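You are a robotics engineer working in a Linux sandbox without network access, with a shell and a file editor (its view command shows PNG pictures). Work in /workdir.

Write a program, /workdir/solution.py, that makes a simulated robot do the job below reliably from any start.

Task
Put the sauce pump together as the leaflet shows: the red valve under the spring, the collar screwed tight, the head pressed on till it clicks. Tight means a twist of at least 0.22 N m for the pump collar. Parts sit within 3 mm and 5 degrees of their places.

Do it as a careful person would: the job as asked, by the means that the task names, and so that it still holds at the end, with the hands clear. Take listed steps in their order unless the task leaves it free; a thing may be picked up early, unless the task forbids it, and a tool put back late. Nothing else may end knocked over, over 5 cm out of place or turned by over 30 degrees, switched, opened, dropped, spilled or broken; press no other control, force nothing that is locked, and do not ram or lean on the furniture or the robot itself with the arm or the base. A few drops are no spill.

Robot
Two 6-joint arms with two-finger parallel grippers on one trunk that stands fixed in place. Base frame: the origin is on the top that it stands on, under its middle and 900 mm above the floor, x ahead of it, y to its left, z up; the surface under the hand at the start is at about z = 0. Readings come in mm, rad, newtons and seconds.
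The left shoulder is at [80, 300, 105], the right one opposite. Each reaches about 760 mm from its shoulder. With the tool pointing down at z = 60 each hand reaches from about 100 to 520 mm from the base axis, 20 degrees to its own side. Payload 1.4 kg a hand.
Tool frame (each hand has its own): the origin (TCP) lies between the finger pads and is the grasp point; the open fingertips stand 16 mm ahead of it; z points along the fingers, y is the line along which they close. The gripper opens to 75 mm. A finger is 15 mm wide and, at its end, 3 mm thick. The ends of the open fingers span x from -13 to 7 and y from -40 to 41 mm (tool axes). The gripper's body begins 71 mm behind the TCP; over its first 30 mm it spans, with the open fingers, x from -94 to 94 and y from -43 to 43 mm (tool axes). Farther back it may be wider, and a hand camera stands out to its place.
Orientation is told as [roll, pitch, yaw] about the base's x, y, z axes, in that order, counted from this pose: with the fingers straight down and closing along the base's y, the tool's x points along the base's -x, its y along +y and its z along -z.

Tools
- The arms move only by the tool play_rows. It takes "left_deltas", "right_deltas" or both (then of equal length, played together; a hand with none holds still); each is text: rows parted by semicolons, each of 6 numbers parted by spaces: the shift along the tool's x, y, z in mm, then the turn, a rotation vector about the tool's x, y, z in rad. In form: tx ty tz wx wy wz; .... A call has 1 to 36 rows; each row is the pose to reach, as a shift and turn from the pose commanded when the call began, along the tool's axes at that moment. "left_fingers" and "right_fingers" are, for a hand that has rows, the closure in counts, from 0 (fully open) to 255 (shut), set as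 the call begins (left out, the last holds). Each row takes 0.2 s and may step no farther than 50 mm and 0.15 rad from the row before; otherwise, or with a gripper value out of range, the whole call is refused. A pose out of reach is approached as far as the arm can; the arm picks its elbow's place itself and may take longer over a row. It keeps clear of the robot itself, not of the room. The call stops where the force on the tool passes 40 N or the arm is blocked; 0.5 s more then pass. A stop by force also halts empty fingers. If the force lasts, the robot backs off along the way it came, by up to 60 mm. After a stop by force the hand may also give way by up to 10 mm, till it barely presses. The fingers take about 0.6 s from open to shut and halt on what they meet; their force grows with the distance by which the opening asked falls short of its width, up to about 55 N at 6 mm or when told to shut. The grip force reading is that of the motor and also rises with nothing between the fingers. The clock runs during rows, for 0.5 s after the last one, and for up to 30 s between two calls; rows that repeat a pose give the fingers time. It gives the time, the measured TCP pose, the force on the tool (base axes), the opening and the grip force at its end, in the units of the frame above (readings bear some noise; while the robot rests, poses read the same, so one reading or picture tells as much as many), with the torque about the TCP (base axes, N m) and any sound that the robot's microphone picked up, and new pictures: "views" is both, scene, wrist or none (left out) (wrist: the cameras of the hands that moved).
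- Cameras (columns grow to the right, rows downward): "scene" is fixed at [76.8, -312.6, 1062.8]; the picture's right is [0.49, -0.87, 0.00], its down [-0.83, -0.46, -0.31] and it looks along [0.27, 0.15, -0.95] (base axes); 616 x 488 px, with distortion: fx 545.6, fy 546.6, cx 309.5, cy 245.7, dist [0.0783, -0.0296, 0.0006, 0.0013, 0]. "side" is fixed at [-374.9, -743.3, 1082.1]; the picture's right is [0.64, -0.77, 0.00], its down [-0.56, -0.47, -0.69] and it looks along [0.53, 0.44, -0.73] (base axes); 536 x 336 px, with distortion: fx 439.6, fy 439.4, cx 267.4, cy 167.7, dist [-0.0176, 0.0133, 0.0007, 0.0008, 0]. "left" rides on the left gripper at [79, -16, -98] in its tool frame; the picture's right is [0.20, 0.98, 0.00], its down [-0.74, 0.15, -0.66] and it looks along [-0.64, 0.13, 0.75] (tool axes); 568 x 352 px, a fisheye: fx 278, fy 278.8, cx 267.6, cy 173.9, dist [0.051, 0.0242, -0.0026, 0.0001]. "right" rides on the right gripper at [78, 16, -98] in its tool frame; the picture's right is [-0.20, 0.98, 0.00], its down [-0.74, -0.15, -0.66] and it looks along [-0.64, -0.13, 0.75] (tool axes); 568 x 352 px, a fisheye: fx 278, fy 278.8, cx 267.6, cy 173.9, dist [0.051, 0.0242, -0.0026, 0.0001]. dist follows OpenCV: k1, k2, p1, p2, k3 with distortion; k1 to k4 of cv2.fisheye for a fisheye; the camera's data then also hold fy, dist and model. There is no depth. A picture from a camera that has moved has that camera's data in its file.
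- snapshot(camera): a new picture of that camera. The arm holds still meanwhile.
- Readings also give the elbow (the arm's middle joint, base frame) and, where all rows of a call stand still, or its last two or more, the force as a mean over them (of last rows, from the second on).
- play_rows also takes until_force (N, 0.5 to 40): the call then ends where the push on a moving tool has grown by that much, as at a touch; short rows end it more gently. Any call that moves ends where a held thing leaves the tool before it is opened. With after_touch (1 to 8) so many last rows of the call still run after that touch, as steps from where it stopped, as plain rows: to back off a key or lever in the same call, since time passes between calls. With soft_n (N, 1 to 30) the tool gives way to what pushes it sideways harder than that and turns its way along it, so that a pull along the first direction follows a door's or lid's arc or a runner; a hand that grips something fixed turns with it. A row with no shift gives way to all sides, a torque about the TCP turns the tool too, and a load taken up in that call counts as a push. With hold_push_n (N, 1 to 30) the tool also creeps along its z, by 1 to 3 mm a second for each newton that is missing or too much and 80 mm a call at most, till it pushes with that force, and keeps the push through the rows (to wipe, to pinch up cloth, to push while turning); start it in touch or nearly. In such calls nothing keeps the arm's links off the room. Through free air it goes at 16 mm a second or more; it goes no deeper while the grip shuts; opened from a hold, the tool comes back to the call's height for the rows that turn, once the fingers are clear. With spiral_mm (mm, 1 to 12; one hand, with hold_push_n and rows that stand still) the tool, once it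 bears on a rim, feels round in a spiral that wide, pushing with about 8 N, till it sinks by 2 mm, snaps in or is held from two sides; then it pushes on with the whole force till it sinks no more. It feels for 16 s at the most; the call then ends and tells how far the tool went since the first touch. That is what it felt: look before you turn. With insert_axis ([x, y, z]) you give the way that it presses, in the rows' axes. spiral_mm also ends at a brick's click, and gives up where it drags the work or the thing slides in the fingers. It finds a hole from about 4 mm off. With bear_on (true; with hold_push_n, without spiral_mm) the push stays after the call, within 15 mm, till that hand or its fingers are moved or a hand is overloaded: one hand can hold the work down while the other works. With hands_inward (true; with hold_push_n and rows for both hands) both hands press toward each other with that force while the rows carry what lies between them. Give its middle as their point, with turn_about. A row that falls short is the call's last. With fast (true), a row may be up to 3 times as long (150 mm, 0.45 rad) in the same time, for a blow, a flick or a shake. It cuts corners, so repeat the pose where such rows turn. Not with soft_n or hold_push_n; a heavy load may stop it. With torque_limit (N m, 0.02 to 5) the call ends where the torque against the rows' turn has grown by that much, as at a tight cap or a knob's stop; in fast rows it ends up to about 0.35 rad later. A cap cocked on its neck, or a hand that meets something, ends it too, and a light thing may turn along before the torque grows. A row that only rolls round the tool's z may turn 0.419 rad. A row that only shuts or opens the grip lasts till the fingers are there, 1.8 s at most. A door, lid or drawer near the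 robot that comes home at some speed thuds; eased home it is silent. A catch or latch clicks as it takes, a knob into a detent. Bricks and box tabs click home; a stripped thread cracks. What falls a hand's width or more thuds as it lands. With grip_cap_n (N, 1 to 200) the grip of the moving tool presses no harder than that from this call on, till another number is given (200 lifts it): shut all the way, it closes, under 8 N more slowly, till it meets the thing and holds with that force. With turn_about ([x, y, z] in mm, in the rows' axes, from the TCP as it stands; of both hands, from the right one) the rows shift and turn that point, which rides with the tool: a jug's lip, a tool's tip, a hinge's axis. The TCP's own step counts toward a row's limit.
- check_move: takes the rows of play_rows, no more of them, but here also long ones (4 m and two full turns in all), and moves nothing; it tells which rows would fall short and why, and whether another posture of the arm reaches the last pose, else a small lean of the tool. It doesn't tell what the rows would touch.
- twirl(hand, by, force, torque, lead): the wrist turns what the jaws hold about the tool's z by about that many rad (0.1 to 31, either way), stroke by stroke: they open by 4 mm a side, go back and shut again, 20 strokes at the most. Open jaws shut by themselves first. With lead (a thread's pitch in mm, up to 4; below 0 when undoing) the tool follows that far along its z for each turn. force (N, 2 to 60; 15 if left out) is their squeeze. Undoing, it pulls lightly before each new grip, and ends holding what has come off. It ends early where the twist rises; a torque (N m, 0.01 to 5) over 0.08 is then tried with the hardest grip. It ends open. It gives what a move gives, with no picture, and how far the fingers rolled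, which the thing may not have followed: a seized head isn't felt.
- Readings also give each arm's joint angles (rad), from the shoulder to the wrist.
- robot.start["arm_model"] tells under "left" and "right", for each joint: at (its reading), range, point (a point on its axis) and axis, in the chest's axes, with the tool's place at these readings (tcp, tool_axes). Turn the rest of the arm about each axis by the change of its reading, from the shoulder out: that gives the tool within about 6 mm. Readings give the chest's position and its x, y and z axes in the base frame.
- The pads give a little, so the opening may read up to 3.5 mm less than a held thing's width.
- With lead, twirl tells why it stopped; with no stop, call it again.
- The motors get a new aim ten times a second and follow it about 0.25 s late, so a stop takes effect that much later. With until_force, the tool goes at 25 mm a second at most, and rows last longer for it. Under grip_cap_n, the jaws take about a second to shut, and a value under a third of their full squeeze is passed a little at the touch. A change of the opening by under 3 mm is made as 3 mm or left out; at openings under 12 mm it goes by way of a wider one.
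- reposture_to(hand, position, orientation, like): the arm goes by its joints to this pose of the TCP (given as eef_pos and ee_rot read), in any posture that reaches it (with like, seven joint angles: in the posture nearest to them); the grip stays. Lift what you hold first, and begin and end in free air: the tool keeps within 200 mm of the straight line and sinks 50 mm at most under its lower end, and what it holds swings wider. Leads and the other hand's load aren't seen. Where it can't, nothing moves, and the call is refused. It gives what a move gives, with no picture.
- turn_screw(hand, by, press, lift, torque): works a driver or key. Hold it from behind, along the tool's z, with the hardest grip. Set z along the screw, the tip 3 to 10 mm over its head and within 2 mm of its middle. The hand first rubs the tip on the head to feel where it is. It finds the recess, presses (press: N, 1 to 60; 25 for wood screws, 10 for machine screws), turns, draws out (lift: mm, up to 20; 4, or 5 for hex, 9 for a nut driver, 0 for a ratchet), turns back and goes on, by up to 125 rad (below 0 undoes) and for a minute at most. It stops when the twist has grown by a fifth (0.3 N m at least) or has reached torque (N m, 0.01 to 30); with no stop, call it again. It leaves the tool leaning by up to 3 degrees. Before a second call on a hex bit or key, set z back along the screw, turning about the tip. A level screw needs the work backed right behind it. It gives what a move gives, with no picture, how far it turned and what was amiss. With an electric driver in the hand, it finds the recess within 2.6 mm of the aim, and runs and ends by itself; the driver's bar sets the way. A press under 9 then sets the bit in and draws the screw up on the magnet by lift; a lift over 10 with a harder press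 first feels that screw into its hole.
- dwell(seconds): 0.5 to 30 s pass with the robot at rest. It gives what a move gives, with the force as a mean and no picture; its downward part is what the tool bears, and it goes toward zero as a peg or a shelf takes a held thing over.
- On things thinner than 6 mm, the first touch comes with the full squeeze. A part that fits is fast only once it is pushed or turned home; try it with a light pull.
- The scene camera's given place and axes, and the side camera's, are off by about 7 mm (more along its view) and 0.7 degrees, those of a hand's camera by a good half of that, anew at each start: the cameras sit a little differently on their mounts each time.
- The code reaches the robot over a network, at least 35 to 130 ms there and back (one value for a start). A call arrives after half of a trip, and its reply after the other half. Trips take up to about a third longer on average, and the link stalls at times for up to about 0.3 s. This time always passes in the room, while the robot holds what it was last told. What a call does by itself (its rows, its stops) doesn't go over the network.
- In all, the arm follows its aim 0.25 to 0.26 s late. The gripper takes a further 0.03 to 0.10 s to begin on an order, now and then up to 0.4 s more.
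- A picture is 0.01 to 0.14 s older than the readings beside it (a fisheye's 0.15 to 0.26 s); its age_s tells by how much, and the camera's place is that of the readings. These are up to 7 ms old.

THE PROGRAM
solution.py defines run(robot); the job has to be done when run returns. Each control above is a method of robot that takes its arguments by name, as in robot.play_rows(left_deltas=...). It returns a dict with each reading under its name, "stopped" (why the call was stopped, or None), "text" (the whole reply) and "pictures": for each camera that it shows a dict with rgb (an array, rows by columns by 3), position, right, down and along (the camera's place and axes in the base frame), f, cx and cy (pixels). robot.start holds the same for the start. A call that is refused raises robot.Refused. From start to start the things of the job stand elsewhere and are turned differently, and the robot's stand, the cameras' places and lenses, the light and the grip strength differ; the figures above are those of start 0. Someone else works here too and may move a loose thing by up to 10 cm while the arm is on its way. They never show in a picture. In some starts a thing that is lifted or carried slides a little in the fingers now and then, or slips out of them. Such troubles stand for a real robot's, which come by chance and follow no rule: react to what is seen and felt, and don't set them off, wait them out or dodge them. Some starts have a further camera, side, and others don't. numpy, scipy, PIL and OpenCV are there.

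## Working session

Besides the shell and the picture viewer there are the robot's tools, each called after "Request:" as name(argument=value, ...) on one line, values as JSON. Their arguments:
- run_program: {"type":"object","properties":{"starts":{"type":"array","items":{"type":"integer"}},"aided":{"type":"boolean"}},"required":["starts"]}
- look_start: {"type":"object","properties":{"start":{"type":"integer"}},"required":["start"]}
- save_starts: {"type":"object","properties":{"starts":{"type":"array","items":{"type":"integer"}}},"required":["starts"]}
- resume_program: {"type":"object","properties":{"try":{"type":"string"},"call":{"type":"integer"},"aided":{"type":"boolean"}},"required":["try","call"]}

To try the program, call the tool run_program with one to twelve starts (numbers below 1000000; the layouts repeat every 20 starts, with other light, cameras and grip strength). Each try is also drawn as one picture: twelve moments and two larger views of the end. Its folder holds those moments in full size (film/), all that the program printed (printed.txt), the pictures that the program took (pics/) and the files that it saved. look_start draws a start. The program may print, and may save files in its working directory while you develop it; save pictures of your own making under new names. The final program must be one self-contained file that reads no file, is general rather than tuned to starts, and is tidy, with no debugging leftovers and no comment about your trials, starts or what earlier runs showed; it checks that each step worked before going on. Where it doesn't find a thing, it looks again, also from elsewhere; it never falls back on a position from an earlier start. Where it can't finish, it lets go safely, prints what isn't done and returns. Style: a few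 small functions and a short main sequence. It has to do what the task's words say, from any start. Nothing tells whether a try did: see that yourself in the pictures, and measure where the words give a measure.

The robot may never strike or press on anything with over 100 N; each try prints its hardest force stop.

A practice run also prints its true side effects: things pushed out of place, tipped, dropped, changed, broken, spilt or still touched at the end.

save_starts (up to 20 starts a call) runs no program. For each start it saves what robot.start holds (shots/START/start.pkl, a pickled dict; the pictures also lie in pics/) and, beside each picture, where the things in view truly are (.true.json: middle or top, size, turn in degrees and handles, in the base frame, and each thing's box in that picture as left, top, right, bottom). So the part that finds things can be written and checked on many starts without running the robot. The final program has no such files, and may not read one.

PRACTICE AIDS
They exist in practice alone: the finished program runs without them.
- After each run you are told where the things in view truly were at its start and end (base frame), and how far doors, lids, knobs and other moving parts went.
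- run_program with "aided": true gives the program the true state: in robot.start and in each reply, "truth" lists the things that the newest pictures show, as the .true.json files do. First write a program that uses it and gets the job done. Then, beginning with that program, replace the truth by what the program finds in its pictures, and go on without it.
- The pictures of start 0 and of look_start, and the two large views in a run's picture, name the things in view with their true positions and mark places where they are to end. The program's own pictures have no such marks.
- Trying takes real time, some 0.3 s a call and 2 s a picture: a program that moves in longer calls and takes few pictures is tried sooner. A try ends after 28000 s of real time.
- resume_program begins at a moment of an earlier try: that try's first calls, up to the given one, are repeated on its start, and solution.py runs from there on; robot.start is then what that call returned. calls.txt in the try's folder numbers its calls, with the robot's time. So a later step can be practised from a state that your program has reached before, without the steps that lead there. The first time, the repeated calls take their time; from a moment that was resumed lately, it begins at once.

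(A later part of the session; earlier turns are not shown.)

```bash
cd /workdir && cat src/a_core.py
```

```text
"""Puts the sauce pump together: lid, barrel, valve, spring, plunger, collar, two rings and the head.

Lengths are in mm and angles in rad. A pose is a 4x4 matrix in the base frame; most helpers also take stacks of them.
"""
import itertools
from contextlib import suppress
from dataclasses import dataclass, replace
from functools import cache, cached_property, lru_cache

import cv2
import numpy as np
from numpy.linalg import inv, norm
from scipy.spatial import ConvexHull
from scipy.spatial.transform import Rotation

X, Y, Z = np.eye(3)
DEG = np.pi / 180


class Trouble(Exception):
    """A step did not work out."""


class NoWay(Trouble):
    """There is no free way to a place."""


# ---------------------------------------------------------------- geometry

def shift(vector):
    vector = np.asarray(vector, float)
    pose = np.tile(np.eye(4), vector.shape[:-1] + (1, 1))
    pose[..., :3, 3] = vector
    return pose


def turn(axis, angle):
    vector = np.asarray(angle, float)[..., None] * axis
    pose = shift(0 * vector)
    pose[..., :3, :3] = Rotation.from_rotvec(vector.reshape(-1, 3)).as_matrix().reshape(vector.shape + (3,))
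    return pose


def from_row(row):
    """The pose for a shift and a rotation vector."""
    return shift(row[..., :3]) @ turn(row[..., 3:], 1.0)


def to_row(pose):
    return np.concatenate([pose[..., :3, 3], Rotation.from_matrix(pose[..., :3, :3]).as_rotvec()], -1)


def place(pose):
    return pose[..., :3, 3]


def yaw(pose):
    return np.arctan2(pose[..., 1, 0], pose[..., 0, 0])


def tilt(pose):
    return np.arccos(np.clip(pose[..., 2, 2], -1, 1))


def apply(pose, points):
    return points @ np.swapaxes(pose[..., :3, :3], -1, -2) + pose[..., None, :3, 3]


def unit(vector):
    return vector / np.maximum(norm(vector, axis=-1, keepdims=True), 1e-9)


def wrap(angle, period=2 * np.pi):
    return (angle + period / 2) % period - period / 2


def grid(*values):
    return [mesh.ravel() for mesh in np.meshgrid(*values, indexing="ij")]


def robust_step(residuals, x, rounds=8):
    """Improves x, whose prior is the unit normal, by one linearisation; residuals well over 0.5 count as outliers."""
    here = residuals(x)
    slopes = np.transpose([(residuals(x + 1e-3 * axis) - here) / 1e-3 for axis in np.eye(len(x))])
    step = 0 * x
    for _ in range(rounds):
        weighted = slopes.T * (1 / (1 + ((here + slopes @ step) / 0.5) ** 2))
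        step = -np.linalg.solve(weighted @ slopes + np.eye(len(x)), weighted @ here + x)
    return x + step


def tool_pose(position, heading, lean, roll=0.0):
    """The fingers point down, swung by lean towards the compass direction heading."""
    return shift(position) @ turn(Z, heading) @ turn(Y, np.pi - lean) @ turn(Z, roll)


# ---------------------------------------------------------------- kinematics

SIDES = {"left": 1, "right": -1}
LOWEST = np.array([-2.58, -1.535, 0.6, -1.535, 0.035, -2.059])  # a straighter elbow is too unsteady
HIGHEST = np.array([2.58, 2.059, 3.054, 1.535, 3.106, 2.059])
BACKLASH = np.array([0.04, 0.03, 0, 0.1, 0.18, 0.18]) * DEG  # how far a joint trails its reading
STICTION = np.array([0.08, 0.2, 0.12, 0.56, 0.53, 0.55]) * DEG  # how far the reading trails the command
COMPLIANCE = np.array([0.2, 0.18, 0.14, 2.1, 2.1, 2.1]) * DEG / 1000  # how far a joint yields to each N mm
RUN_UP = np.array([0.35, 0.5, 0.7, 0, 0, 0]) * DEG  # a swing that gets the big joints sliding
UPPER_ARM, FOREARM, WRIST, HAND = np.array([[0, 0, 264], [-60, 0, 245], [0, 0, 73.7], [44, 0, 166.5]])
PINCH = np.array([-1.0, 0, 8])  # the point of the pads that is laid on a part's axis
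FINGERTIP = np.array([0, 0, 14.5])


def links(side, joints):
    """Frames of shoulder, elbow, forearm's end, wrist and tool; side is 1 for the left arm and -1 for the right."""
    q = np.moveaxis(joints, -1, 0)
    shoulder = shift([60, 300 * side, 105]) @ turn(Z, -side * q[0]) @ shift(20 * X) @ turn(Y, q[1])
    elbow = shoulder @ shift(UPPER_ARM) @ turn(Y, q[2])
    forearm = elbow @ shift(FOREARM) @ turn(Y, q[3])
    wrist = forearm @ shift(WRIST) @ turn(X, side * (np.pi / 2 - q[4]))
    return shoulder, elbow, forearm, wrist, wrist @ turn(Z, -side * q[5]) @ shift(HAND)


def solve_joints(side, tool):
    """Inverse kinematics; NaN where the arm is too short."""
    wrist = place(tool @ shift(-HAND)) - [60, 300 * side, 105]
    heading = np.arctan2(wrist[..., 1], wrist[..., 0])
    axes = turn(Z, -heading) @ tool
    pitch = np.arctan2(axes[..., 0, 2], axes[..., 2, 2]) % (2 * np.pi)
    out = norm(wrist[..., :2], axis=-1) - 20 - WRIST[2] * np.sin(pitch)
    up = wrist[..., 2] - WRIST[2] * np.cos(pitch)
    a, b, crank = norm(UPPER_ARM), norm(FOREARM), np.arctan2(FOREARM[0], FOREARM[2])
    cosine = (out ** 2 + up ** 2 - a * a - b * b) / (2 * a * b)
    bend = np.arccos(np.where(abs(cosine) <= 1, cosine, np.nan))
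    shoulder = np.arctan2(out, up) - np.arctan2(b * np.sin(bend), a + b * cosine)
    return np.stack([-side * heading, shoulder, bend - crank, pitch - shoulder - bend + crank,
                     np.pi / 2 + side * np.arcsin(np.clip(axes[..., 1, 2], -1, 1)),
                     -side * np.arctan2(axes[..., 1, 0], axes[..., 1, 1])], -1)


# ---------------------------------------------------------------- cameras

def camera_pose(picture):
    pose = shift(picture["position"])
    pose[:3, :3] = Rotation.from_matrix(np.transpose([picture[key] for key in ("right", "down", "along")])).as_matrix()
    return pose


@dataclass(eq=False)
class View:
    """A picture with its camera's pose and with the joints, tool poses and openings of both arms at that moment."""
    camera: str
    picture: dict
    pose: np.ndarray
    joints: dict
    hands: dict
    balance: np.ndarray  # the gains that take the camera's colour cast away

    def project(self, points, pose=None):
        pose = self.pose if pose is None else pose
        x, y, z = np.moveaxis((points - place(pose)) @ pose[:3, :3], -1, 0)
        lens = self.picture
        if lens["model"] == "fisheye":
            radius = np.hypot(x, y) + 1e-9
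            angle = np.minimum(np.arctan2(radius, z), 1.6)
            scale = angle * np.polyval([*lens["dist"][3::-1], 1], angle ** 2) / radius
            u, v = x * scale, y * scale
        else:
            k1, k2, p1, p2, k3 = lens["dist"]
            x, y = x / np.maximum(z, 1), y / np.maximum(z, 1)
            square = np.minimum(x * x + y * y, 1.5)
            scale = np.polyval([k3, k2, k1, 1], square)
            u = x * scale + 2 * p1 * x * y + p2 * (square + 2 * x * x)
            v = y * scale + 2 * p2 * x * y + p1 * (square + 2 * y * y)
        return np.stack([lens["f"] * u + lens["cx"], lens["fy"] * v + lens["cy"]], -1)

    def move_to(self, pose):
        """Takes the hand's camera, and that hand with it, to lie elsewhere."""
        tool, opening = self.hands[self.camera]
        self.pose, self.hands[self.camera] = pose, (pose @ inv(self.pose) @ tool, opening)

    def rays(self, pixels):
        """Unit directions in the camera's frame."""
        lens = self.picture
        matrix = np.array([[lens["f"], 0, lens["cx"]], [0, lens["fy"], lens["cy"]], [0, 0, 1]])
        undistort = cv2.fisheye.undistortPoints if lens["model"] == "fisheye" else cv2.undistortPoints
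        flat = undistort(np.array(pixels, float).reshape(-1, 1, 2), matrix, np.array(lens["dist"], float))[:, 0]
        return unit(np.c_[flat, np.ones(len(flat))])


def sample(image, pixels):
    """Interpolated values; NaN outside the picture."""
    flat = np.ascontiguousarray(pixels, np.float32).reshape(-1, 2)
    rows = np.resize(flat, (len(flat) // 512 + 1, 512, 2))
    values = cv2.remap(image, rows, None, cv2.INTER_LINEAR, borderValue=[np.nan] * 4)
    return values.reshape(-1, *image.shape[2:])[:len(flat)].reshape(pixels.shape[:-1] + image.shape[2:])


def pixels_across(view, points, outwards, along, pose=None):
    """Pixels of edge points, and the edge's unit normals in the picture on the side that outwards points to."""
    pixels, out, ahead = (view.project(points + 0.2 * step, pose) for step in (0, outwards, along))
    normals = unit(ahead - pixels)[..., ::-1] * [1, -1]
    return pixels, normals * np.where(((out - pixels) * normals).sum(-1, keepdims=True) < 0, -1, 1)


def strongest_step(strength, offsets, spread):
    """For each row of edge strengths: the offset of the best peak near zero, and that peak's height."""
    strength = np.nan_to_num(strength)
    before, here, after = strength[:, :-2], strength[:, 1:-1], strength[:, 2:]
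    peaks = np.where((here >= before) & (here > after) & (before != 0) & (after != 0), np.maximum(here, 0), 0)
    best = np.arange(len(peaks)), (np.sqrt(peaks) * np.exp(-0.5 * (offsets[1:-1] / spread) ** 2)).argmax(1)
    bulge = np.minimum(before[best] - 2 * here[best] + after[best], -1e-9)
    fraction = np.clip(0.5 * (before[best] - after[best]) / bulge, -0.5, 0.5)
    return offsets[1:-1][best[1]] + fraction * (offsets[1] - offsets[0]), peaks[best]


# ---------------------------------------------------------------- arms

class ArmModel:
    """How an arm and its camera truly lie at given readings.

    The error holds 6 joint offsets, 6 numbers for the camera's mount, the shoulder's sag and a shift of the base."""

    def __init__(self, side, mount, error):
        self.side, self.mount, self.error = side, mount @ from_row(error[6:12]), error
        home = solve_joints(side, tool_pose([400, 297 * side, 130], 0, 0))
        wrong, right = place(links(side, np.array([home + self.offsets(home), home]))[-1])
        self.base = shift(error[13:] + right - wrong)

    def offsets(self, joints):
        return self.error[:6] + (self.error[12] + 0.002) * (np.sin(joints[..., 1:2]) - 0.3) * np.eye(6)[1]

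    def links(self, joints):
        return [self.base @ link for link in links(self.side, joints + self.offsets(joints))]

    def tool(self, joints):
        return self.links(joints)[-1]

    def solve(self, tool):
        joints = solve_joints(self.side, inv(self.base) @ tool)
        return joints - self.offsets(joints - self.error[:6])


def room(joints):
    """How far these joints are from the nearest limit; the wrist also has to stay ahead of the shoulder's upright axis."""
    pitches = np.cumsum(joints[..., 1:4], -1)
    ahead = np.sin(pitches) @ [UPPER_ARM[2], FOREARM[2], WRIST[2]] + FOREARM[0] * np.cos(pitches[..., 1])
    return np.nan_to_num(np.minimum(np.minimum(joints - LOWEST, HIGHEST - joints).min(-1), (ahead - 25) / 200), nan=-9)


class Arm:
    """One arm: its readings, and moves to true poses."""

    def __init__(self, rig, name, side):
        self.rig, self.name, self.side = rig, name, side
        self.read_joints = solve_joints(side, self.read_pose())
        self.slack, self.extra = np.zeros((2, 6))  # the backlash taken up, and what commands have on top to beat friction
        self.aim = self.joints()  # where the present command takes the joints if nothing is in the way
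        self.drawn_mount = inv(self.read_pose()) @ camera_pose(rig.robot.start["pictures"][name])
        self.model = ArmModel(side, self.drawn_mount, np.zeros(16))
        self.load = self.hold = self.source = None  # the part in the fingers, its pose in the tool's frame, where it was

    def reading(self, key):
        return np.array(self.rig.reply[f"{self.name}_{key}"])

    def read_pose(self):
        roll, pitch, heading = self.reading("ee_rot")
        return shift(self.reading("eef_pos")) @ turn(Z, heading) @ turn(Y, pitch) @ turn(X, roll) @ turn(Y, np.pi)

    def update(self):
        moved = solve_joints(self.side, self.read_pose()) - self.read_joints
        self.slack, self.read_joints = np.clip(self.slack + moved, -BACKLASH, BACKLASH), self.read_joints + moved
        if self.load:
            self.load.pose = self.pose() @ self.hold

    def joints(self):
        return self.read_joints - self.slack

    def pose(self):
        return self.model.tool(self.joints())

    def opening(self):
        return float(self.reading("opening"))

    def rows(self, commands):
        """As text: the rows that lead from the first of these joints through the others."""
        tools = links(self.side, np.array(commands))[-1]
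        rows = to_row(inv(tools[0]) @ tools[1:])
        for before, row in itertools.pairwise(rows):
            row[3:] -= 2 * np.pi * unit(row[3:]) * (norm(row[3:] - before[3:]) > np.pi)
        return ";".join(" ".join(f"{value:.4f}" for value in row) for row in rows)

    def play(self, path, opening=None, gain=6, trust=1.0, **options):
        """One call through these joints, allowing for backlash and stiction.

        Trust is how far the readings after it tell where the command lies; in touch they do not."""
        most, commands = BACKLASH + STICTION, [self.aim + self.extra]
        for before, joints in itertools.pairwise([self.aim, *path]):
            self.extra = np.clip(self.extra + gain * (joints - before), -most, most)
            commands.extend(self.between(commands[-1], joints + self.extra, 1.15))
        if opening is not None:
            options[self.name + "_fingers"] = int(round(255 * (1 - opening / 75)))
        reply = self.rig.call("play_rows", **{self.name + "_deltas": self.rows(commands)}, **options)
        if reply["stopped"]:
            self.extra, trust = self.slack, 1.0
        self.aim = path[-1] + trust * (self.joints() - path[-1])
        if self.load and self.opening() < 4:
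            lost, self.load = self.load, None
            raise Trouble(f"the {lost.name} slipped out of the fingers")
        return reply

    def between(self, start, end, stride=1.0):
        """Evenly spaced joints after start, up to end; with a stride of about 1 they can be rows."""
        tools = links(self.side, np.linspace(start, end, 17))[-1]
        moves = to_row(inv(tools[:-1]) @ tools[1:])
        count = 16 * max(norm(moves[:, :3], axis=1).max() / 33, norm(moves[:, 3:], axis=1).max() / 0.095) / stride
        return np.linspace(start, end, int(count) + 2)[1:]

    def through(self, waypoints):
        """Joints that lead through the waypoints and wait at each, as the arm would else cut the corner."""
        return np.vstack([[*self.between(a, b), b, b] for a, b in itertools.pairwise([self.joints(), *waypoints])])

    def swing(self, *waypoints, **options):
        path = self.through(waypoints)
        for rows in np.array_split(path, len(path) // 25 + 1):
            stopped = self.play(rows, **options)["stopped"]
            if stopped or norm(self.at(PINCH) - self.at(PINCH, rows[-1])) > 30:
                raise Trouble(f"the {self.name} arm was stopped on its way")

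    def line(self, goal, step=15.0):
        """Joints along the straight way to a tool pose."""
        start = self.pose()
        move = to_row(inv(start) @ goal)
        count = min(26, int(max(norm(move[:3]) / step, norm(move[3:]) / 0.08)) + 1)
        path = self.model.solve(start @ from_row(np.linspace(0, 1, count + 1)[1:, None] * move))
        if np.isnan(path).any():
            raise Trouble(f"a place is out of the {self.name} arm's reach")
        return path

    def slide(self, goal, step=15.0, **options):
        path = self.line(goal, step)
        return self.play([*path, path[-1], path[-1]], **options)

    def at(self, point, joints=None):
        """Where a point of the tool's frame is, or would be at these joints."""
        return place(self.model.tool(self.joints() if joints is None else joints) @ shift(point))

    def slopes(self, point):
        """How it moves with each joint."""
        return (self.at(point, self.joints() + 1e-4 * np.eye(6)) - self.at(point)) / 1e-4

    def reach(self, point, targets):
        """Joints that take it to these near places by shoulder and elbow alone; the wrist would stick."""
        joints, steps = np.tile(self.aim, (len(targets), 1)), inv(self.slopes(point)[:3])
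        for _ in range(3):
            joints[:, :3] += (targets - self.at(point, joints)) @ steps
        return joints

    def settle(self, goal, point, step=15.0):
        """Goes straight to a tool pose, and corrects until this point of the tool's frame is in its place or something
        is in the way. Returns how far off it stays."""
        target = place(goal @ shift(point))
        self.slide(goal, step)
        for within in (1.0, 1.2, 1.5):
            if norm((target - self.at(point)) * [1, 1, 0.6]) > within and norm(self.reading("ft_force")) < 11:
                self.play(self.reach(point, [target] * 2), gain=2, soft_n=30)
        if norm(target - self.at(point)) > 4 and norm(self.reading("ft_force")) < 11:
            self.slide(goal, step)
        return norm(target - self.at(point))

    def arrive(self, point, target, onward=0.0):
        """Brings the point down to a place, and that much onward. The joints always come from the same side, so that
        their friction always leaves them equally far behind."""
        above, *path = self.reach(point, target - np.outer([-6, *np.arange(0, onward, 2), onward], self.rig.up))
        run_up = np.copysign(np.maximum(abs(path[0] - above), RUN_UP), path[0] - above + 1e-4)
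        self.play([*(path[0] - np.outer([1, 0.65, 0.35, 0.12], run_up)), *path, path[-1]], trust=0.7 * (not onward), soft_n=30)
        self.slack[:3] = np.copysign(BACKLASH, run_up)[:3]

    def wiggle(self, point, radius, force=0.0):
        """Goes round in a widening spiral, bearing down more as it goes, and comes back to its middle."""
        share = np.linspace(0, 1, 35)[1:]
        radii, angles = radius * np.minimum(0.3 + 0.9 * share, 5 - 5 * share), 11 * np.pi * share
        across = np.cross(self.rig.up, np.c_[radii * np.cos(angles), radii * np.sin(angles), 0 * share])
        path = self.reach(point, self.at(point) + across - np.outer(2.5 * share - 1, self.rig.up))
        wound = np.outer(force * np.minimum(3 * share, 1), COMPLIANCE * (self.slopes(point) @ self.rig.up))
        self.play(path - wound, trust=0, soft_n=30)
        if force:
            self.ease_off()

    def push(self):
        return self.reading("ft_force") @ self.rig.up

    def lower(self, goal, point, force):
        """Goes straight down to a tool pose or a snap, pushing with about that force at the most, and then eases off.

        The soft joints are wound up just as an upright force bends them. Returns how far the point stays above its goal."""
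        def height(joints=None):
            return (self.at(point, joints) - place(goal @ shift(point))) @ up

        def line(level):
            return self.model.solve(shift(level * up) @ goal)

        up, options = self.rig.up, {"soft_n": 30} if force <= 15 else {}
        top, now = height(self.aim), height()
        astray, lag, sliding, snaps = self.aim - line(top), now - top, False, self.rig.snaps
        for call in range(60):
            rises = self.slopes(point) @ up
            bend, give, spare = -COMPLIANCE * rises, COMPLIANCE @ rises ** 2, force - self.push()
            load = min(max(self.push() - 3, 0), max(lag - 1.5, 0) / give * 2)
            if now + 0.3 * load < 0.5 or lag > 2.5 and (spare < 0 or lag > 3 + 1.3 * force * give) or self.rig.snaps > snaps:
                break
            if sliding or lag < 2.5:
                stride, wind = np.clip(min(now / 2 - 4, spare / 2.5 + 3), 2, 6), 0
            else:
                stride, wind = 0, np.clip(0.6 * give * (spare + 2), 1.5, 6)
            level, wound = now - np.clip(lag, 0, 2) - stride, max(lag - 2, 0) + wind
            aim = line(level) + astray * np.clip(1 - (top - level) / 15, 0, 1) + wound * bend / give
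            self.play([aim] * 2, gain=0 if call else 6, trust=0, **options)
            sliding, now = now - height() > 0.65 * (stride + wind), height()
            lag = now - level + wound
        if lag > 2.5:
            self.ease_off()
        return height()

    def ease_off(self):
        """Takes the push off what the tool bears on; the readings rise as the arm's links straighten."""
        before, wound = self.at(PINCH), (self.at(PINCH) - self.at(PINCH, self.aim)) @ self.rig.up
        self.play([self.joints()] * 2, gain=0, trust=0)
        for _ in range(2):
            risen, before = (self.at(PINCH) - before) @ self.rig.up, self.at(PINCH)
            if 1.5 < risen < 0.75 * wound:
                self.play([self.joints()] * 2, gain=0, trust=0)
            wound = risen
        if wound > 5:
            self.aim = self.joints()

    def grip(self, opening, **options):
        return self.play([self.aim] * 4, opening, **options)


class Rig:
    """The robot with its newest readings."""

    def __init__(self, robot):
        self.robot, self.reply, self.snaps = robot, robot.start, 0
        self.up = Z  # the direction against which parts are pushed in
        self.arms = {name: Arm(self, name, side) for name, side in SIDES.items()}
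        self.scene_error, self.balance = np.zeros(6), {camera: np.ones(3) for camera in ("scene", *SIDES)}

    def call(self, control, **options):
        try:
            self.reply = getattr(self.robot, control)(**options)
        except self.robot.Refused as refusal:
            raise Trouble(f"{control} was refused: {refusal}") from refusal
        self.snaps += "snap" in str(self.reply.get("heard"))
        for arm in self.arms.values():
            arm.update()
        return self.reply

    def allows(self, arm, waypoints, then=()):
        """Whether the robot, which keeps its arms well apart, would take one along a way and then the other through some joints."""
        other, path = self.other(arm), arm.through(waypoints)
        path = path[::-len(path) // 28][::-1]
        moves = {arm: [*path] + [path[-1]] * len(then), other: [other.aim] * len(path) + [*then]}
        try:
            reply = self.robot.check_move(**{each.name + "_deltas": each.rows([each.aim, *rows]) for each, rows in moves.items()})
        except self.robot.Refused:
            return False
        return "every row is in reach" in reply["text"]

    def look(self, camera):
        picture = self.robot.snapshot(camera=camera)["pictures"][camera]
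        if camera in self.arms:
            pose = self.arms[camera].pose() @ self.arms[camera].model.mount
        else:
            pose = camera_pose(picture) @ from_row(self.scene_error)
        return View(camera, picture, pose, {name: arm.joints() for name, arm in self.arms.items()},
                    {name: (arm.pose(), arm.opening()) for name, arm in self.arms.items()}, self.balance[camera])

    def other(self, arm):
        return self.arms["right" if arm.name == "left" else "left"]
```

```bash
cd /workdir && cat src/b_shapes.py
```

```text
# ---------------------------------------------------------------- shapes

class Solid:
    """The convex hull of some corners, with points spread along its edges."""

    def __init__(self, corners, colour=None):
        self.corners, self.colour = np.array(corners, float), colour
        self.centre = self.corners.mean(0)
        self.radius = norm(self.corners - self.centre, axis=1).max()
        hull = ConvexHull(self.corners)
        self.planes, normals, samples = np.unique(hull.equations.round(5), axis=0), hull.equations[:, :3], []
        for face, k in zip(*np.nonzero(hull.neighbors > np.arange(len(normals))[:, None])):
            other = hull.neighbors[face, k]
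            if normals[face] @ normals[other] < 0.9999:
                a, b = self.corners[np.delete(hull.simplices[face], k)]
                count = int(norm(b - a) / max(3, self.radius / 12)) + 1
                samples += [(a + (i + 0.5) / count * (b - a), (b - a) / count, normals[face], normals[other])
                            for i in range(count)]
        self.points, self.along, *self.faces = np.moveaxis(np.array(samples), 1, 0)

    @cached_property
    def skin(self):
        """Points spread over the surface."""
        spacing, triangles = np.clip(self.radius / 9, 4, 14), self.corners[ConvexHull(self.corners).simplices]
        shares = np.array([(a, b, 24 - a - b) for a in range(25) for b in range(25 - a)]) / 24
        points = np.vstack([self.corners, *(shares @ triangles)])
        return points[np.unique(np.round(points / spacing), axis=0, return_index=True)[1]]

    def moved(self, pose):
        return Solid(apply(pose, self.corners), self.colour)

    def distance(self, points, within):
        """Negative inside; from outside a lower bound, which is a close one within that distance."""
        distance = norm(points - self.centre, axis=-1) - self.radius
        near = distance < within
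        distance[near] = (points[near] @ self.planes[:, :3].T + self.planes[:, 3]).max(-1)
        return distance

    def hides(self, eye, points, depth=1.0):
        """Whether the line from the eye to each point, drawn out by depth, passes through the solid."""
        lines, middle = points - eye, self.centre - eye
        hidden = (lines @ middle) ** 2 > (lines ** 2).sum(-1) * (middle @ middle - self.radius ** 2)
        if hidden.any():
            slope = lines[hidden] @ self.planes[:, :3].T + 1e-12
            meet = -(eye @ self.planes[:, :3].T + self.planes[:, 3] + 0.05) / slope
            enter, leave = np.where(slope < 0, meet, 0).max(-1), np.where(slope > 0, meet, depth).min(-1)
            hidden[hidden] = np.maximum(enter, 0) < np.minimum(leave, depth)
        return hidden


def slab(width, depth, corner, low, high, colour=None):
    """An upright block with rounded corners."""
    angles = (np.arange(32) + 0.5) * np.pi / 16
    round_ = np.c_[np.cos(angles), np.sin(angles)]
    rim = np.sign(round_) * [width / 2 - corner, depth / 2 - corner] + 1.002 * corner * round_
    return Solid([(*point, z) for point in rim for z in (low, high)], colour)


def disc(width, low, high, colour=None):
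    return slab(width, width, width / 2, low, high, colour)


def lathe(colour, *profile):
    """A round solid from pairs of width and height."""
    return Solid(np.vstack([disc(width, z, z + 1).corners[::2] for width, z in profile]), colour)


def hole(width, height):
    return disc(width, height - 0.05, height + 0.05, "hole")


def box(x, y, z, colour=None):
    return Solid(list(itertools.product(x, y, z)), colour)


@dataclass(eq=False)
class Thing:
    name: str
    solids: list
    pose: np.ndarray = None
    berth: float = 1.0  # how wide a berth it is given, compared with other things

    def outline(self, eye):
        """Where each coloured solid ends as seen from the eye: its colour and, in the thing's frame, the points,
        the outward directions and the steps along the edge."""
        eye = place(inv(self.pose) @ shift(eye))
        for solid in (solid for solid in self.solids if solid.colour):
            facing = [((eye - solid.points) * normals).sum(1) > 0 for normals in solid.faces]
            rim = np.nonzero(facing[0] != facing[1])[0]
            for other in (other for other in self.solids if other is not solid):
                rim = rim[~other.hides(eye, solid.points[rim], 9 if other.colour == solid.colour else 1)]
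            yield solid.colour, solid.points[rim], sum(solid.faces)[rim], solid.along[rim]

    def hides(self, eye, points):
        eye, points = place(inv(self.pose) @ shift(eye)), apply(inv(self.pose), points)
        return np.any([solid.hides(eye, points) for solid in self.solids], axis=0)

    def distance(self, points, within=30.0):
        local = apply(inv(self.pose), points)
        return np.min([solid.distance(local, within) for solid in self.solids], axis=0)

    def at(self, pose):
        return replace(self, pose=pose)


def clearance(movers, obstacles, enough=12.0):
    """The narrowest gap, counted in berths, for each pose in the movers' stacks of poses."""
    gaps = np.full(len(movers[0].pose), enough)
    pieces = [(mover.pose, solid) for mover in movers for solid in mover.solids]
    centres = np.array([place(poses @ shift(solid.centre)) for poses, solid in pieces])
    for obstacle in obstacles:
        for (poses, solid), distance in zip(pieces, obstacle.distance(centres)):
            near = np.flatnonzero((distance - solid.radius < gaps * obstacle.berth) & (gaps > -5))
            for some in (near[begin:begin + 30] for begin in range(0, len(near), 30)):
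                gap = obstacle.distance(apply(poses[some], solid.skin), enough * obstacle.berth).min(-1) / obstacle.berth
                gaps[some] = np.minimum(gaps[some], gap)
    return gaps


FINGER = np.array([(5.94, 0, 14.53), (5.94, 2.6, 14.53), (-6.11, 0, 14.53), (-6.11, 2.6, 14.53), (-18.63, 0, 0.53),
                   (-18.63, 4, 0.53), (6.57, 6.93, -12.85), (7.23, 16.75, -38), (7.3, 0, -57), (7.3, 16.75, -57),
                   (-66, 0, -57), (-66, 9, -57)])
FINGERS = [Solid(FINGER), Solid(FINGER * [1, -1, 1])]
PALM = box((-99, 26), (-47, 47), (-101, -52))
BODY = [disc(62, -135, -80).moved(shift(-44 * X)),
        box((-20, 70), (-22, 22), (-112, -88)), box((58, 98), (-36, 36), (-122, -80)),
        box((-80, -8), (-42, 42), (-200, -130))]
LINKS = [box((-48, 48), (-50, 50), (150, 305)), box((-95, -22), (-38, 38), (-30, 245)), box((-38, 38), (-42, 42), (-35, 100))]


def hand(tool, opening):
    fingers = [Thing("finger", [finger], tool @ shift(sign * opening / 2 * Y)) for finger, sign in zip(FINGERS, (1, -1))]
    return fingers + [Thing("palm", [PALM], tool), Thing("body", BODY, tool)]


def hands(view):
    """What of the grippers can get in a picture's way."""
    pieces = [(name, piece) for name in SIDES for piece in hand(*view.hands[name])]
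    return [piece for name, piece in pieces if (name, piece.name) != (view.camera, "body")]


def limbs(arm, joints, opening):
    """The hand and the arm's links, as things."""
    frames = arm.model.links(joints)
    return hand(frames[-1], opening) + [Thing("link", [link], frame) for link, frame in zip(LINKS, frames)]


BOARD_TOP, BOARD_COLOUR = 12.0, np.array([100, 130, 161])
SOCKETS = [disc(width, 0, height).moved(shift([x, y, BOARD_TOP]))
           for x, y, width, height in ((75, -125, 30, 8), (75, 125, 38, 16), (75, -200, 10, 14))]
BOARD = [slab(260, 620, 14, 0, BOARD_TOP, "blue"), *SOCKETS]
PLUNGER_SOCKET = np.array([75, -125, BOARD_TOP])
BEHIND = [Solid([(x, y, z) for x, z in ((190, 0), (360, 270), (420, 270), (420, 0)) for y in (0, 490)]),  # the leaflet
          box((175, 260), (-150, -45), (0, 28)), box((224, 400), (-165, -25), (0, 102)),  # the printer
          box((97, 400), (-545, -345), (0, 58)), box((240, 400), (-620, -245), (0, 230)),  # the sealer
          box((15, 130), (325, 550), (0, 105)), box((110, 400), (440, 800), (0, 330))]  # jars and the grinder


def fixtures(board):
    """What stands fast: the top, the board with its sockets, the robot's feet, and room for what is behind the board."""
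    feet = [disc(width, 0, height).moved(shift([x, y, 0]))
            for x, y, width, height in ((0, 0, 110, 600), (60, 300, 110, 150), (60, -300, 110, 150))]
    return [Thing("top", [box((-300, 900), (-900, 900), (-50, -1.5))], np.eye(4), 0.3),
            Thing("board", [slab(266, 626, 14, 0, BOARD_TOP - 1)], board.pose, 0.3), Thing("behind", BEHIND, board.pose, 0.7),
            Thing("sockets", SOCKETS, board.pose), Thing("feet", feet, np.eye(4))]


@dataclass
class Gate:
    """Where a rim of a part has to pass a rim of one that is in place."""
    target: str
    own: float  # the two rims' heights in their parts' frames
    other: float
    depth: float  # how far the part is led in
    inside: float  # how far it has to go to be surely past the rim
    force: float = 7.0  # the push that this may take
    feel: tuple = (3.5, 5)  # how widely to feel about for the opening
    catch: float = 0.0  # how far off the middle it may be for a harder push to be of use
    blocked: float = 0.0  # how far the part that went in before may still stick out there
    narrows: float = 0.0  # how much lower the way is narrowest


@dataclass(eq=False)
class Part(Thing):
    """A part of the pump; its frame lies in the middle of its underside. Heights on the pump count from the
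    crock's underside, and the crock's label and the head's spout point along x."""
    grips: tuple = ()  # where it can be held: height and width, best first
    turns: int = 24  # in how many positions about its axis it is the same
    gates: tuple = ()  # the narrow places that it has to pass
    mouth: float = 0.0  # its height when just clear of the pump
    free: float = 0.0  # the height from which it can be let go
    seat: float = 0.0  # its height when home
    spare: float = 2.0  # how much higher it may be left
    sway: float = 1.5  # by about how many degrees it can lean there
    lean: float = 4.0  # by how many degrees it may be left leaning
    force: float = 8.0  # the hardest push that it is given
    reversible: bool = False
    peg: bool = False  # it goes into a hole that the fingers cannot follow it into

    @property
    def middle(self):
        return self.solids[0].centre * Z

    @property
    def length(self):
        return max(solid.corners[:, 2].max() for solid in self.solids)


NECK_TOP, BARREL_TOP = 120.0, 130.0
SUNK = ("valve", "spring")  # these are only set into the barrel; the plunger takes them home


@cache
def joined(first, *others):
    """The solids of these parts as they sit on the pump, in the first one's frame."""
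    return first.solids + [solid.moved(shift((part.seat - first.seat) * Z)) for part in others for solid in part.solids]


def pump_parts():
    """The parts in the leaflet's order."""
    spout = disc(7.3, 15, 59, "brown").moved(shift(15.3 * Z) @ turn(Y, 90 * DEG))
    nozzle = disc(7, 0, 9, "brown").moved(shift([58, 0, 15.3]) @ turn(Y, 142 * DEG))
    ring = dict(solids=[disc(24, 0, 12, "yellow"), hole(13, 0), hole(13, 12)], grips=((11, 24), (13, 24), (6, 24)),
                gates=(Gate("plunger", 0, 95, 20, 15, narrows=10),), mouth=197, free=178, spare=3, lean=6, reversible=True)
    parts = [
        Part("crock", [slab(110, 110, 8, 1, 99, "cream"), slab(111.5, 111.5, 8, 0, 100, "pale"),
                       slab(100, 100, 6, 100, 100.1, "hole")], turns=1),
        Part("lid", [slab(114, 114, 10, 9, 11, "white"), slab(113, 113, 10, 6, 9), slab(98, 98, 8, 0, 6),
                     disc(35.5, 11, 26, "steel"), hole(28, 26.5)],
             grips=((23, 36), (25, 36)), turns=4, gates=(Gate("crock", 0, 100, 6, 3),),
             mouth=100, free=94, seat=94, spare=3.3, lean=1.9),
        Part("barrel", [lathe("white", (24, 0), (28, 2), (28, 86)), disc(35, 86, 96, "white"), hole(22.4, 96)],
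             grips=((95, 35), (68, 28), (50, 28), (32, 28), (14, 28)), gates=(Gate("lid", 0, 26, 14, 3, 9, (2.5,), 2.2),),
             mouth=120, free=103, seat=34, sway=0.4, force=24, peg=True),
        Part("valve", [lathe("red", (17, 0), (20.5, 1.7), (20.5, 14.3), (17, 16))], grips=((17, 21), (15, 21), (8, 21)),
             gates=(Gate("barrel", 0, 96, 7, 1.5, 13, (), 2.2),),
             mouth=130, free=126, seat=40, spare=90, force=16, reversible=True, peg=True),
        Part("spring", [disc(20, 0, 46, "coil")], grips=((42, 20), (25, 20)),
             gates=(Gate("barrel", 0, 96, 10, 5.5, 15, (), 1.3, 11),),
             mouth=130, free=100, seat=56, spare=48, force=29, reversible=True, peg=True),
        Part("plunger", [disc(20.5, 0, 17.5, "black"), disc(22, 7, 11.7, "white"),
                         disc(12, 17.5, 85, "steel"), lathe("steel", (7.7, 85), (7.7, 93), (5, 95))],
             grips=((58, 12), (72, 12)), gates=(Gate("barrel", 0, 96, 10, 5, 25, (), 1.3, 14),),
             mouth=130, free=104, seat=102, spare=4, sway=5, lean=12, force=33, peg=True),
        Part("collar", [disc(46, 0, 26, "black"), hole(12.8, 26), hole(36, 0)], grips=((17, 46), (21, 46), (13, 46)),
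             gates=(Gate("plunger", 22, 95, 20, 15, narrows=10), Gate("barrel", 0, 96, 8, 4)),
             mouth=197, free=121, seat=108),
        Part("first ring", **ring, seat=134),
        Part("second ring", **ring, seat=146),
        Part("head", [lathe("brown", (33, 0), (34, 0.5), (34, 19.9), (30, 23.3)), spout, nozzle], grips=((14, 34), (18, 34)),
             turns=1, gates=(Gate("plunger", 0, 95, 9, 4, 15, (2.5, 4), 2.2),),
             mouth=197, free=188, seat=188, spare=3, sway=7, lean=3, force=28)]
    return {part.name: part for part in parts}
```

```bash
cd /workdir && cat src/c_see.py
```

```text
# ---------------------------------------------------------------- seeing

ANY = (-9, -8, 8, 9)
COLOURS = {  # for warmth, pinkness and brightness: where the likeness begins, is full, is still full, and ends
    "blue": ((-9, -8, -0.35, 0), ANY, ANY),
    "cream": ((0, 0.15, 0.44, 0.56), (-0.36, -0.24, -0.06, 0.03), (-0.9, -0.4, 8, 9)),
    "pale": ((-0.35, -0.1, 0.42, 0.56), (-0.36, -0.24, 0.06, 0.15), (-0.9, -0.4, 8, 9)),
    "white": ((-0.25, -0.03, 0.15, 0.33), (-0.2, -0.09, 0.02, 0.12), (-0.5, -0.05, 8, 9)),
    "red": (ANY, (0.2, 0.55, 8, 9), ANY),
    "yellow": (ANY, (-9, -8, -0.45, -0.22), ANY),
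    "brown": ((0.03, 0.25, 8, 9), (-0.05, 0.06, 0.35, 0.55), (-9, -8, 0.1, 0.5)),
    "black": ((-0.42, -0.15, 0.17, 0.42), (-0.22, -0.09, 0.07, 0.17), (-9, -8, -0.25, 0.2)),
    "coil": ((-9, -8, 0.35, 0.7), (-0.3, -0.15, 0.08, 0.2), ANY),
    "hole": (ANY, ANY, (-9, -8, -2.5, 0.8)),
    "steel": (ANY, ANY, ANY)}
STEPS = {"coil": 0.6, "hole": 0.12}  # these are told by a fall of their likeness across the edge


def ramp(value, low, high):
    return np.clip((value - low) / (high - low), 0, 1)


def blur(image, width):
    return cv2.GaussianBlur(image.astype(np.float32), (0, 0), width)


@lru_cache(maxsize=9)
def brightness(view):
    return (view.picture["rgb"].astype(np.float32) / 255) ** 1.5


@lru_cache(maxsize=32)
def likeness(view, colour):
    """For each pixel, from 0 to 1, how well it could be a surface of that colour; a coil is told by its glitter."""
    balanced = blur(view.picture["rgb"] * view.balance, 2.5 if colour == "coil" else 0.7)
    red, green, blue = np.moveaxis(np.log((balanced + 8) / 128), -1, 0)
    warmth = red - blue
    if colour == "black":  # it mirrors the blue board
        warmth = np.maximum(warmth, np.minimum(warmth + ramp(-green, 0.5, 1.5), 0))
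    shares = [np.interp(measure, knots, (0, 1, 1, 0))
              for measure, knots in zip((warmth, red + blue - 2 * green, green), COLOURS[colour])]
    if colour == "coil":
        grey = blur(np.sqrt(view.picture["rgb"].mean(2) / 255), 0.5)
        closed, opened = (cv2.morphologyEx(grey, kind, np.ones((7, 7))) for kind in (cv2.MORPH_CLOSE, cv2.MORPH_OPEN))
        glitter = blur(closed - opened, 1)
        shares.append(ramp(glitter + cv2.morphologyEx(glitter, cv2.MORPH_OPEN, np.ones((6, 6))), 0.04, 0.26))
    return np.prod(shares, axis=0).astype(np.float32)


def shown(view, points, covers):
    """Whether the points lie in the picture with none of the covers before them."""
    pixels, (rows, columns, _) = view.project(points), view.picture["rgb"].shape
    inside = (pixels > 3).all(-1) & (pixels < [columns - 4, rows - 4]).all(-1)
    for cover in covers + hands(view):
        inside[inside] = ~cover.hides(place(view.pose), points[inside])
    return inside


@dataclass
class Edges:
    """Points of a thing's outline in one picture: their places in the thing's frame, their pixels and outward normals,
    the length of outline that each stands for, and from 0 to 1 how much the picture looks like that edge at OFFSETS."""
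    local: np.ndarray
    pixels: np.ndarray
    normals: np.ndarray
    lengths: np.ndarray
    signs: np.ndarray

    def moves(self, view, pose, camera=None):
        """By how many pixels each point moves outwards when the thing takes this pose."""
        return ((view.project(apply(pose, self.local), camera) - self.pixels) * self.normals).sum(-1)


def edge_signs(view, colour, pixels, normals, offsets):
    lines, beside = pixels[:, None] + offsets[:, None] * normals[:, None], normals[:, None, ::-1] * [1, -1]
    inside, outside = (sample(likeness(view, colour), lines + k * normals[:, None]) for k in (-2, 2))
    gate = ramp(inside - outside, 0, STEPS[colour]) if colour in STEPS else inside * (1 - 0.6 * outside)
    image = likeness(view, colour) if colour == "coil" else brightness(view)
    profiles = sum(sample(image, lines + k * beside) for k in (-1, 0, 1)).reshape(*inside.shape, -1) / 3
    change = norm(np.gradient(profiles, 0.5, axis=1), axis=-1) / (norm(profiles, axis=-1) + 0.3)
    crest = cv2.dilate(np.nan_to_num(change), np.ones((1, 7)))
    return np.nan_to_num(gate * (change / (crest + 1e-6)) ** 2 * crest / (crest + 0.025))


def find_edges(view, thing, covers, offsets):
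    found = [(np.zeros((0, 3)), np.zeros((0, 2)), np.zeros((0, 2)), np.zeros(0), np.zeros((0, len(offsets))))]
    for colour, local, outwards, along in thing.outline(place(view.pose)):
        points, outwards, along = apply(thing.pose, local), outwards @ thing.pose[:3, :3].T, along @ thing.pose[:3, :3].T
        kept = shown(view, points, covers) & shown(view, points + 1.5 * unit(outwards), covers)
        if kept.any():
            pixels, normals = pixels_across(view, points[kept], outwards[kept], unit(along[kept]))
            lengths = norm(view.project((points + along)[kept]) - pixels, axis=1)
            found.append((local[kept], pixels, normals, lengths, edge_signs(view, colour, pixels, normals, offsets)))
    return Edges(*map(np.concatenate, zip(*found)))


def fit(views, thing, freedoms, covers, scales=(1, 0.3), slack=0.6):
    """The pose near the thing's own in which its outline best lies on edges in the pictures, and what share of it does.

    Each freedom is a row of shift and turn, in the thing's frame, by about which the pose may be off;
    the pictures may disagree by about slack mm."""
    random, best = np.random.default_rng(0), np.zeros(len(freedoms))
    for scale in scales:
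        if not views:
            return thing.pose, 0.0
        poses = thing.pose @ from_row((best + 0.01 * np.eye(len(best) + 1, len(best), -1)) @ freedoms)
        nearest = min(norm(place(view.pose) - place(poses[0])) / view.picture["f"] for view in views)
        spread = max(norm(to_row(from_row(freedoms))[:, :3], axis=1).max(), 40 * abs(freedoms[:, 3:]).max())
        count = int(np.clip(5 * scale * spread / nearest, 10, 160))
        edges = [find_edges(view, thing.at(poses[0]), covers, np.arange(-count, count + 1) / 2) for view in views]
        slopes = 200 * np.hstack([edge.moves(view, poses[1:]) for edge, view in zip(edges, views)]).astype(np.float32)
        lengths, signs = np.hstack([edge.lengths for edge in edges]), np.vstack([edge.signs for edge in edges])
        if lengths.sum() < 20:
            return poses[0], 0.0
        steps, middles = np.zeros((1, len(best))), np.arange(len(signs)) * signs.shape[1] + count + 0.5
        for noise in scale * 0.55 ** np.arange(7):
            width = max(0.25 * noise * np.median(norm(slopes, axis=0)), slack / nearest)
            soft = cv2.GaussianBlur(cv2.dilate(signs, np.ones((1, 2 * int(width) + 1))), (0, 1), width + 0.3)
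            tries = steps[random.integers(len(steps), size=500)] + noise * random.normal(size=(500, len(best)))
            tries = np.vstack([steps, tries])
            totals = soft.take((middles + np.clip(tries.astype(np.float32) @ slopes, -count, count)).astype(int)) @ lengths
            order = np.argsort(1.5 * ((best + tries) ** 2).sum(1) - totals)[:15]
            steps = tries[order]
        best = best + steps[0]
    return thing.pose @ from_row(best @ freedoms), totals[order[0]] / (lengths.sum() + 30)


def freedoms(shifts, turns, pivot=0 * Z, axes=np.eye(3)):
    """Shifts along three axes and turns about them in degrees, with the turns about the pivot; all in a thing's frame."""
    turned = np.array(turns)[:, None] * DEG * axes
    rows = np.block([[np.array(shifts)[:, None] * axes, 0 * axes], [np.cross(pivot, turned), turned]])
    return rows[rows.any(1)]


def glimpse(view, thing, point, covers, reach=3.0, sway=0.0):
    """The pose of a thing as this one picture shows it, and how well it fits; it may sway about a point of its own."""
    ray = unit(place(thing.pose @ shift(point)) - place(view.pose))
    across = unit(np.cross(Z, ray))
    axes = np.array([across, np.cross(ray, across), ray]) @ thing.pose[:3, :3]
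    square, sways = thing.name in ("crock", "lid"), np.where(Z + (thing.name == "head"), sway, 0)
    loose = np.vstack([freedoms((reach, reach, 1 + square), sways, point, axes), freedoms(0 * Z, 1.5 * square * Z, point)])
    return fit([view], thing, loose, covers, (1, 0.4, 0.15), 0.2)


def outline_errors(view, thing, covers, spread):
    """Finds a thing's outline within about spread mm; returns its errors, in spreads, as a function of its and the camera's pose."""
    reach = max(1.5, spread * view.picture["f"] / norm(place(thing.pose) - place(view.pose)))
    offsets = np.arange(-2 * reach - 2, 2 * reach + 2.1, 0.5)
    edges = find_edges(view, thing, covers, offsets)
    found, strength = strongest_step(edges.signs, offsets, reach)
    return lambda pose, camera: ramp(strength, 0.1, 0.5) / reach * (edges.moves(view, pose, camera) - found)


def fit_pair(views, things, looses, points, covers, wide=1.0, riding=False):
    """The poses of a part and of what it goes on that two pictures agree on, each with how well it fits.

    The looses are their freedoms, and the points lie where they matter. If riding, the part follows the other thing."""
    def state(x):
        own, other, camera = (from_row(some @ loose) for some, loose in zip(np.split(x, cuts), looses))
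        poses = [things[0].pose @ own, things[1].pose @ other]
        poses[0] = poses[1] @ inv(things[1].pose) @ poses[0] if riding else poses[0]
        return poses, [views[0].pose, second @ camera]

    def residuals(x):
        poses, cameras = state(x)
        return 0.4 * np.concatenate([errors(poses[j], cameras[k]) for (k, j), errors in outlines.items()])

    looses = [*looses, freedoms((2.5, 2.5, 2.5), (0.3, 0.3, 0.3), 170 * Z)]
    cuts, second, outlines = np.cumsum([len(loose) for loose in looses[:2]]), views[1].pose, {}
    x, scores = np.zeros(sum(map(len, looses))), np.zeros((2, 2))
    for reach, (k, j) in itertools.product((wide, 0.4), ((0, 1), (1, 1), (0, 0), (1, 0))):
        poses, cameras = state(x)
        views[1].move_to(cameras[1])
        around, sway = covers + [things[1 - j].at(poses[1 - j])], abs(looses[j][:, 3:]).max() / DEG
        seen, scores[k, j] = glimpse(views[k], things[j].at(poses[j]), points[j], around, reach * (1.5 + 1.5 * j), reach * sway)
        outlines[k, j] = outline_errors(views[k], things[j].at(seen), around, 0.7)
        x = robust_step(residuals, x)
    views[1].move_to(second)
    return [*zip(state(x)[0], scores.mean(0))]


def find_board(scene):
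    points = np.transpose(grid(np.arange(50, 650, 5), np.arange(-650, 650, 5), [BOARD_TOP]))
    blue = np.nan_to_num(sample(likeness(scene, "blue"), scene.project(points))).reshape(120, -1)
    middle = points[cv2.blur(blue, (124, 52), borderType=cv2.BORDER_CONSTANT).argmax()]
    board = Thing("board", BOARD, shift(middle * [1, 1, 0]))
    pose, score = fit([scene], board, freedoms((25, 25, 15), (0, 0, 3)), [])
    if score < 0.15:
        raise Trouble("the board is not in sight")
    return board.at(shift(-pose[2, 3] * Z) @ pose)


def past_rim(board, points):
    """How far beyond the board's rim the points are, seen from above."""
    return board.solids[0].distance(apply(inv(board.pose), points) * [1, 1, 0] + 6 * Z, 30)


def resting(part, pose, board):
    """The pose, raised or lowered until the part just lies on the board or beside it."""
    points, up = apply(pose, np.vstack([solid.skin for solid in part.solids])), board.pose[:3, 2]
    return shift((BOARD_TOP * (past_rim(board, points) < 0) - (points - place(board.pose)) @ up).max() * up) @ pose


def likely_places(views, part, board, margin, covers):
    """Where over the board, or within a margin of it, the pictures agree on the part's colour; the best first."""
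    body, step, votes = part.solids[0], 4, []
    size = np.ptp(body.corners, axis=0)
    xs, ys = (np.arange(-half, half, step) for half in board.solids[0].corners.max(0)[:2] + margin)
    flat = apply(board.pose, np.transpose(grid(xs, ys, [0])))
    for height in np.linspace(size.min() / 2, BOARD_TOP + body.centre[2], 3):
        points = flat + height * Z
        seen = np.array([shown(view, points, covers) / norm(points - place(view.pose), axis=1) for view in views])
        likes = np.nan_to_num([sample(likeness(view, body.colour), view.project(points)) for view in views])
        share = ((seen * likes).sum(0) / (seen.sum(0) + 0.002)).reshape(-1, len(ys))
        votes.append(blur(share ** 2, size[0] / 5 / step) - 0.7 * blur(share ** 2, size[0] / step))
    votes = np.max(votes, axis=0)
    peaks = ((votes == cv2.dilate(votes, np.ones((int(size[0] / step) | 1,) * 2))) & (votes > 0.02)).ravel()
    for cover in covers + [Thing("behind", BEHIND, board.pose @ shift(-8 * X))]:
        peaks[peaks] = cover.distance(flat[peaks] + (BOARD_TOP + 7) * Z) > 4
    order = np.argsort(-votes.ravel()[peaks])
    return flat[peaks][order], votes.ravel()[peaks][order]


def best_views(views, point, covers, count):
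    seeing = [view for view in views if shown(view, point[None], covers)[0]]
    return sorted(seeing, key=lambda view: norm(place(view.pose) - point) / view.picture["f"])[:count]


def ways_to_lie(part, point, board):
    """Poses in which a part may rest about here: upright, tipped over the board's rim, or on its side."""
    around = np.arange(12) * 30 * DEG
    spins = turn(Z, around[:3] if part.name in ("crock", "lid") else around if part.name == "head" else around[:1])
    turns, size = [spins], np.ptp(part.solids[0].corners, axis=0)
    rim, ahead, left = past_rim(board, point + np.array([0 * X, X, Y]))
    if size[0] < 60 and size[2] < 30 and -5.9 < rim < size[0] / 2:
        turns.append(turn(unit(np.array([rim - left, ahead - rim, 0])), 24 * DEG) @ spins)
    if part.turns == 24:
        turns.append(turn(Z, around[:6] if part.reversible else around) @ turn(Y, (72 if size[2] > 60 else 90) * DEG))
    return [resting(part, shift(point) @ turned @ shift(-part.solids[0].centre), board) for turned in np.vstack(turns)]


def refit(views, part, pose, board, covers, reach=4.0):
    """Fits a part's pose to the nearest pictures. It is taken to lie flat unless it fits better aslant: a little
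    better where it reaches over the board's rim, or else much better."""
    views, covers = best_views(views, place(pose @ shift(part.middle)), covers, 8), covers + [board]
    pose, score = fit(views, part.at(pose), freedoms([reach] * 3, (8, 8, 8 * (part.turns < 24)), part.middle), covers)
    level = turn(unit(np.cross(Z, pose[:3, 2])) @ pose[:3, :3], -wrap(tilt(pose), 90 * DEG))
    flat = resting(part, pose @ shift(part.middle) @ level @ shift(-part.middle), board)
    spin = 5 * (part.turns < 24 or abs(flat[2, 2]) < 0.5)
    flat, flat_score = fit(views, part.at(flat), freedoms((reach / 2, reach / 2, 1), spin * Z, part.middle, flat[:3, :3]), covers)
    rim = past_rim(board, apply(pose, np.vstack([solid.corners for solid in part.solids])))
    score *= 0.9 if rim.min() < 3 and rim.max() > -3 else 0.75
    return (flat, flat_score) if flat_score > score else (pose, score)


def find(views, part, board, margin, covers):
    """Poses that the part may be in, each with how well it fits, the best first."""
    size = np.ptp(part.solids[0].corners, axis=0)
    places, votes = likely_places(views, part, board, margin, covers)
    loose, found = freedoms(np.clip(size / 4, 4, 25), (10, 10, 15 * (part.turns < 24)), part.middle), []
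    for point, vote in zip(places[:8], votes):
        if vote < 0.25 * votes[0] or any(score > 0.47 for _, score in found):
            break
        near = best_views(views, point + (BOARD_TOP + part.middle[2]) * Z, covers, 5)
        rough = [fit(near, part.at(pose), loose, covers + [board], (1, 0.4)) for pose in ways_to_lie(part, point, board)]
        fine = [refit(views, part, pose, board, covers, size.max() / 20 + 2) for pose, _ in best_first(rough)[:2]]
        found.append(best_first(fine)[0])
    return best_first(found)


def find_near(views, part, poses, covers):
    """The best fit of a part near any of these poses."""
    loose = freedoms((2, 2, 4), (4, 4, 10 * (part.turns < 24)), part.middle)
    return best_first([fit(best_views(views, place(pose @ shift(part.length * Z)), covers, 6), part.at(pose), loose, covers)
                       for pose in poses])[0]


def best_first(fits):
    return sorted(fits, key=lambda result: -result[1])


def label_shares(views, crock, covers):
    """For each of the crock's four sides, how much of a dark label's border the pictures show there; NaN if they cannot."""
    around = unit(np.transpose(grid([0], np.linspace(-1, 1, 12), np.linspace(-1, 1, 12))))
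    border, shares = around / abs(around).max(1, keepdims=True), []
    for side in crock.pose @ turn(Z, np.arange(4) * 90 * DEG):
        inner, outer = (apply(side, [57, 0, 53] + border * size) for size in ([0, 30, 18], [0, 44, 32]))
        steps = [np.zeros(0)]
        for view in (view for view in views if unit(place(view.pose) - place(side @ shift(53 * Z))) @ side[:3, 0] > 0.3):
            inside, outside = (sample(blur(view.picture["rgb"][..., 1], 0.7), view.project(points)) for points in (inner, outer))
            steps.append(ramp(outside / (inside + 1), 1.15, 1.5)[shown(view, inner, covers) & shown(view, outer, covers)])
        shares.append(np.hstack(steps).mean() if len(np.hstack(steps)) > 70 else np.nan)
    return np.array(shares)
```

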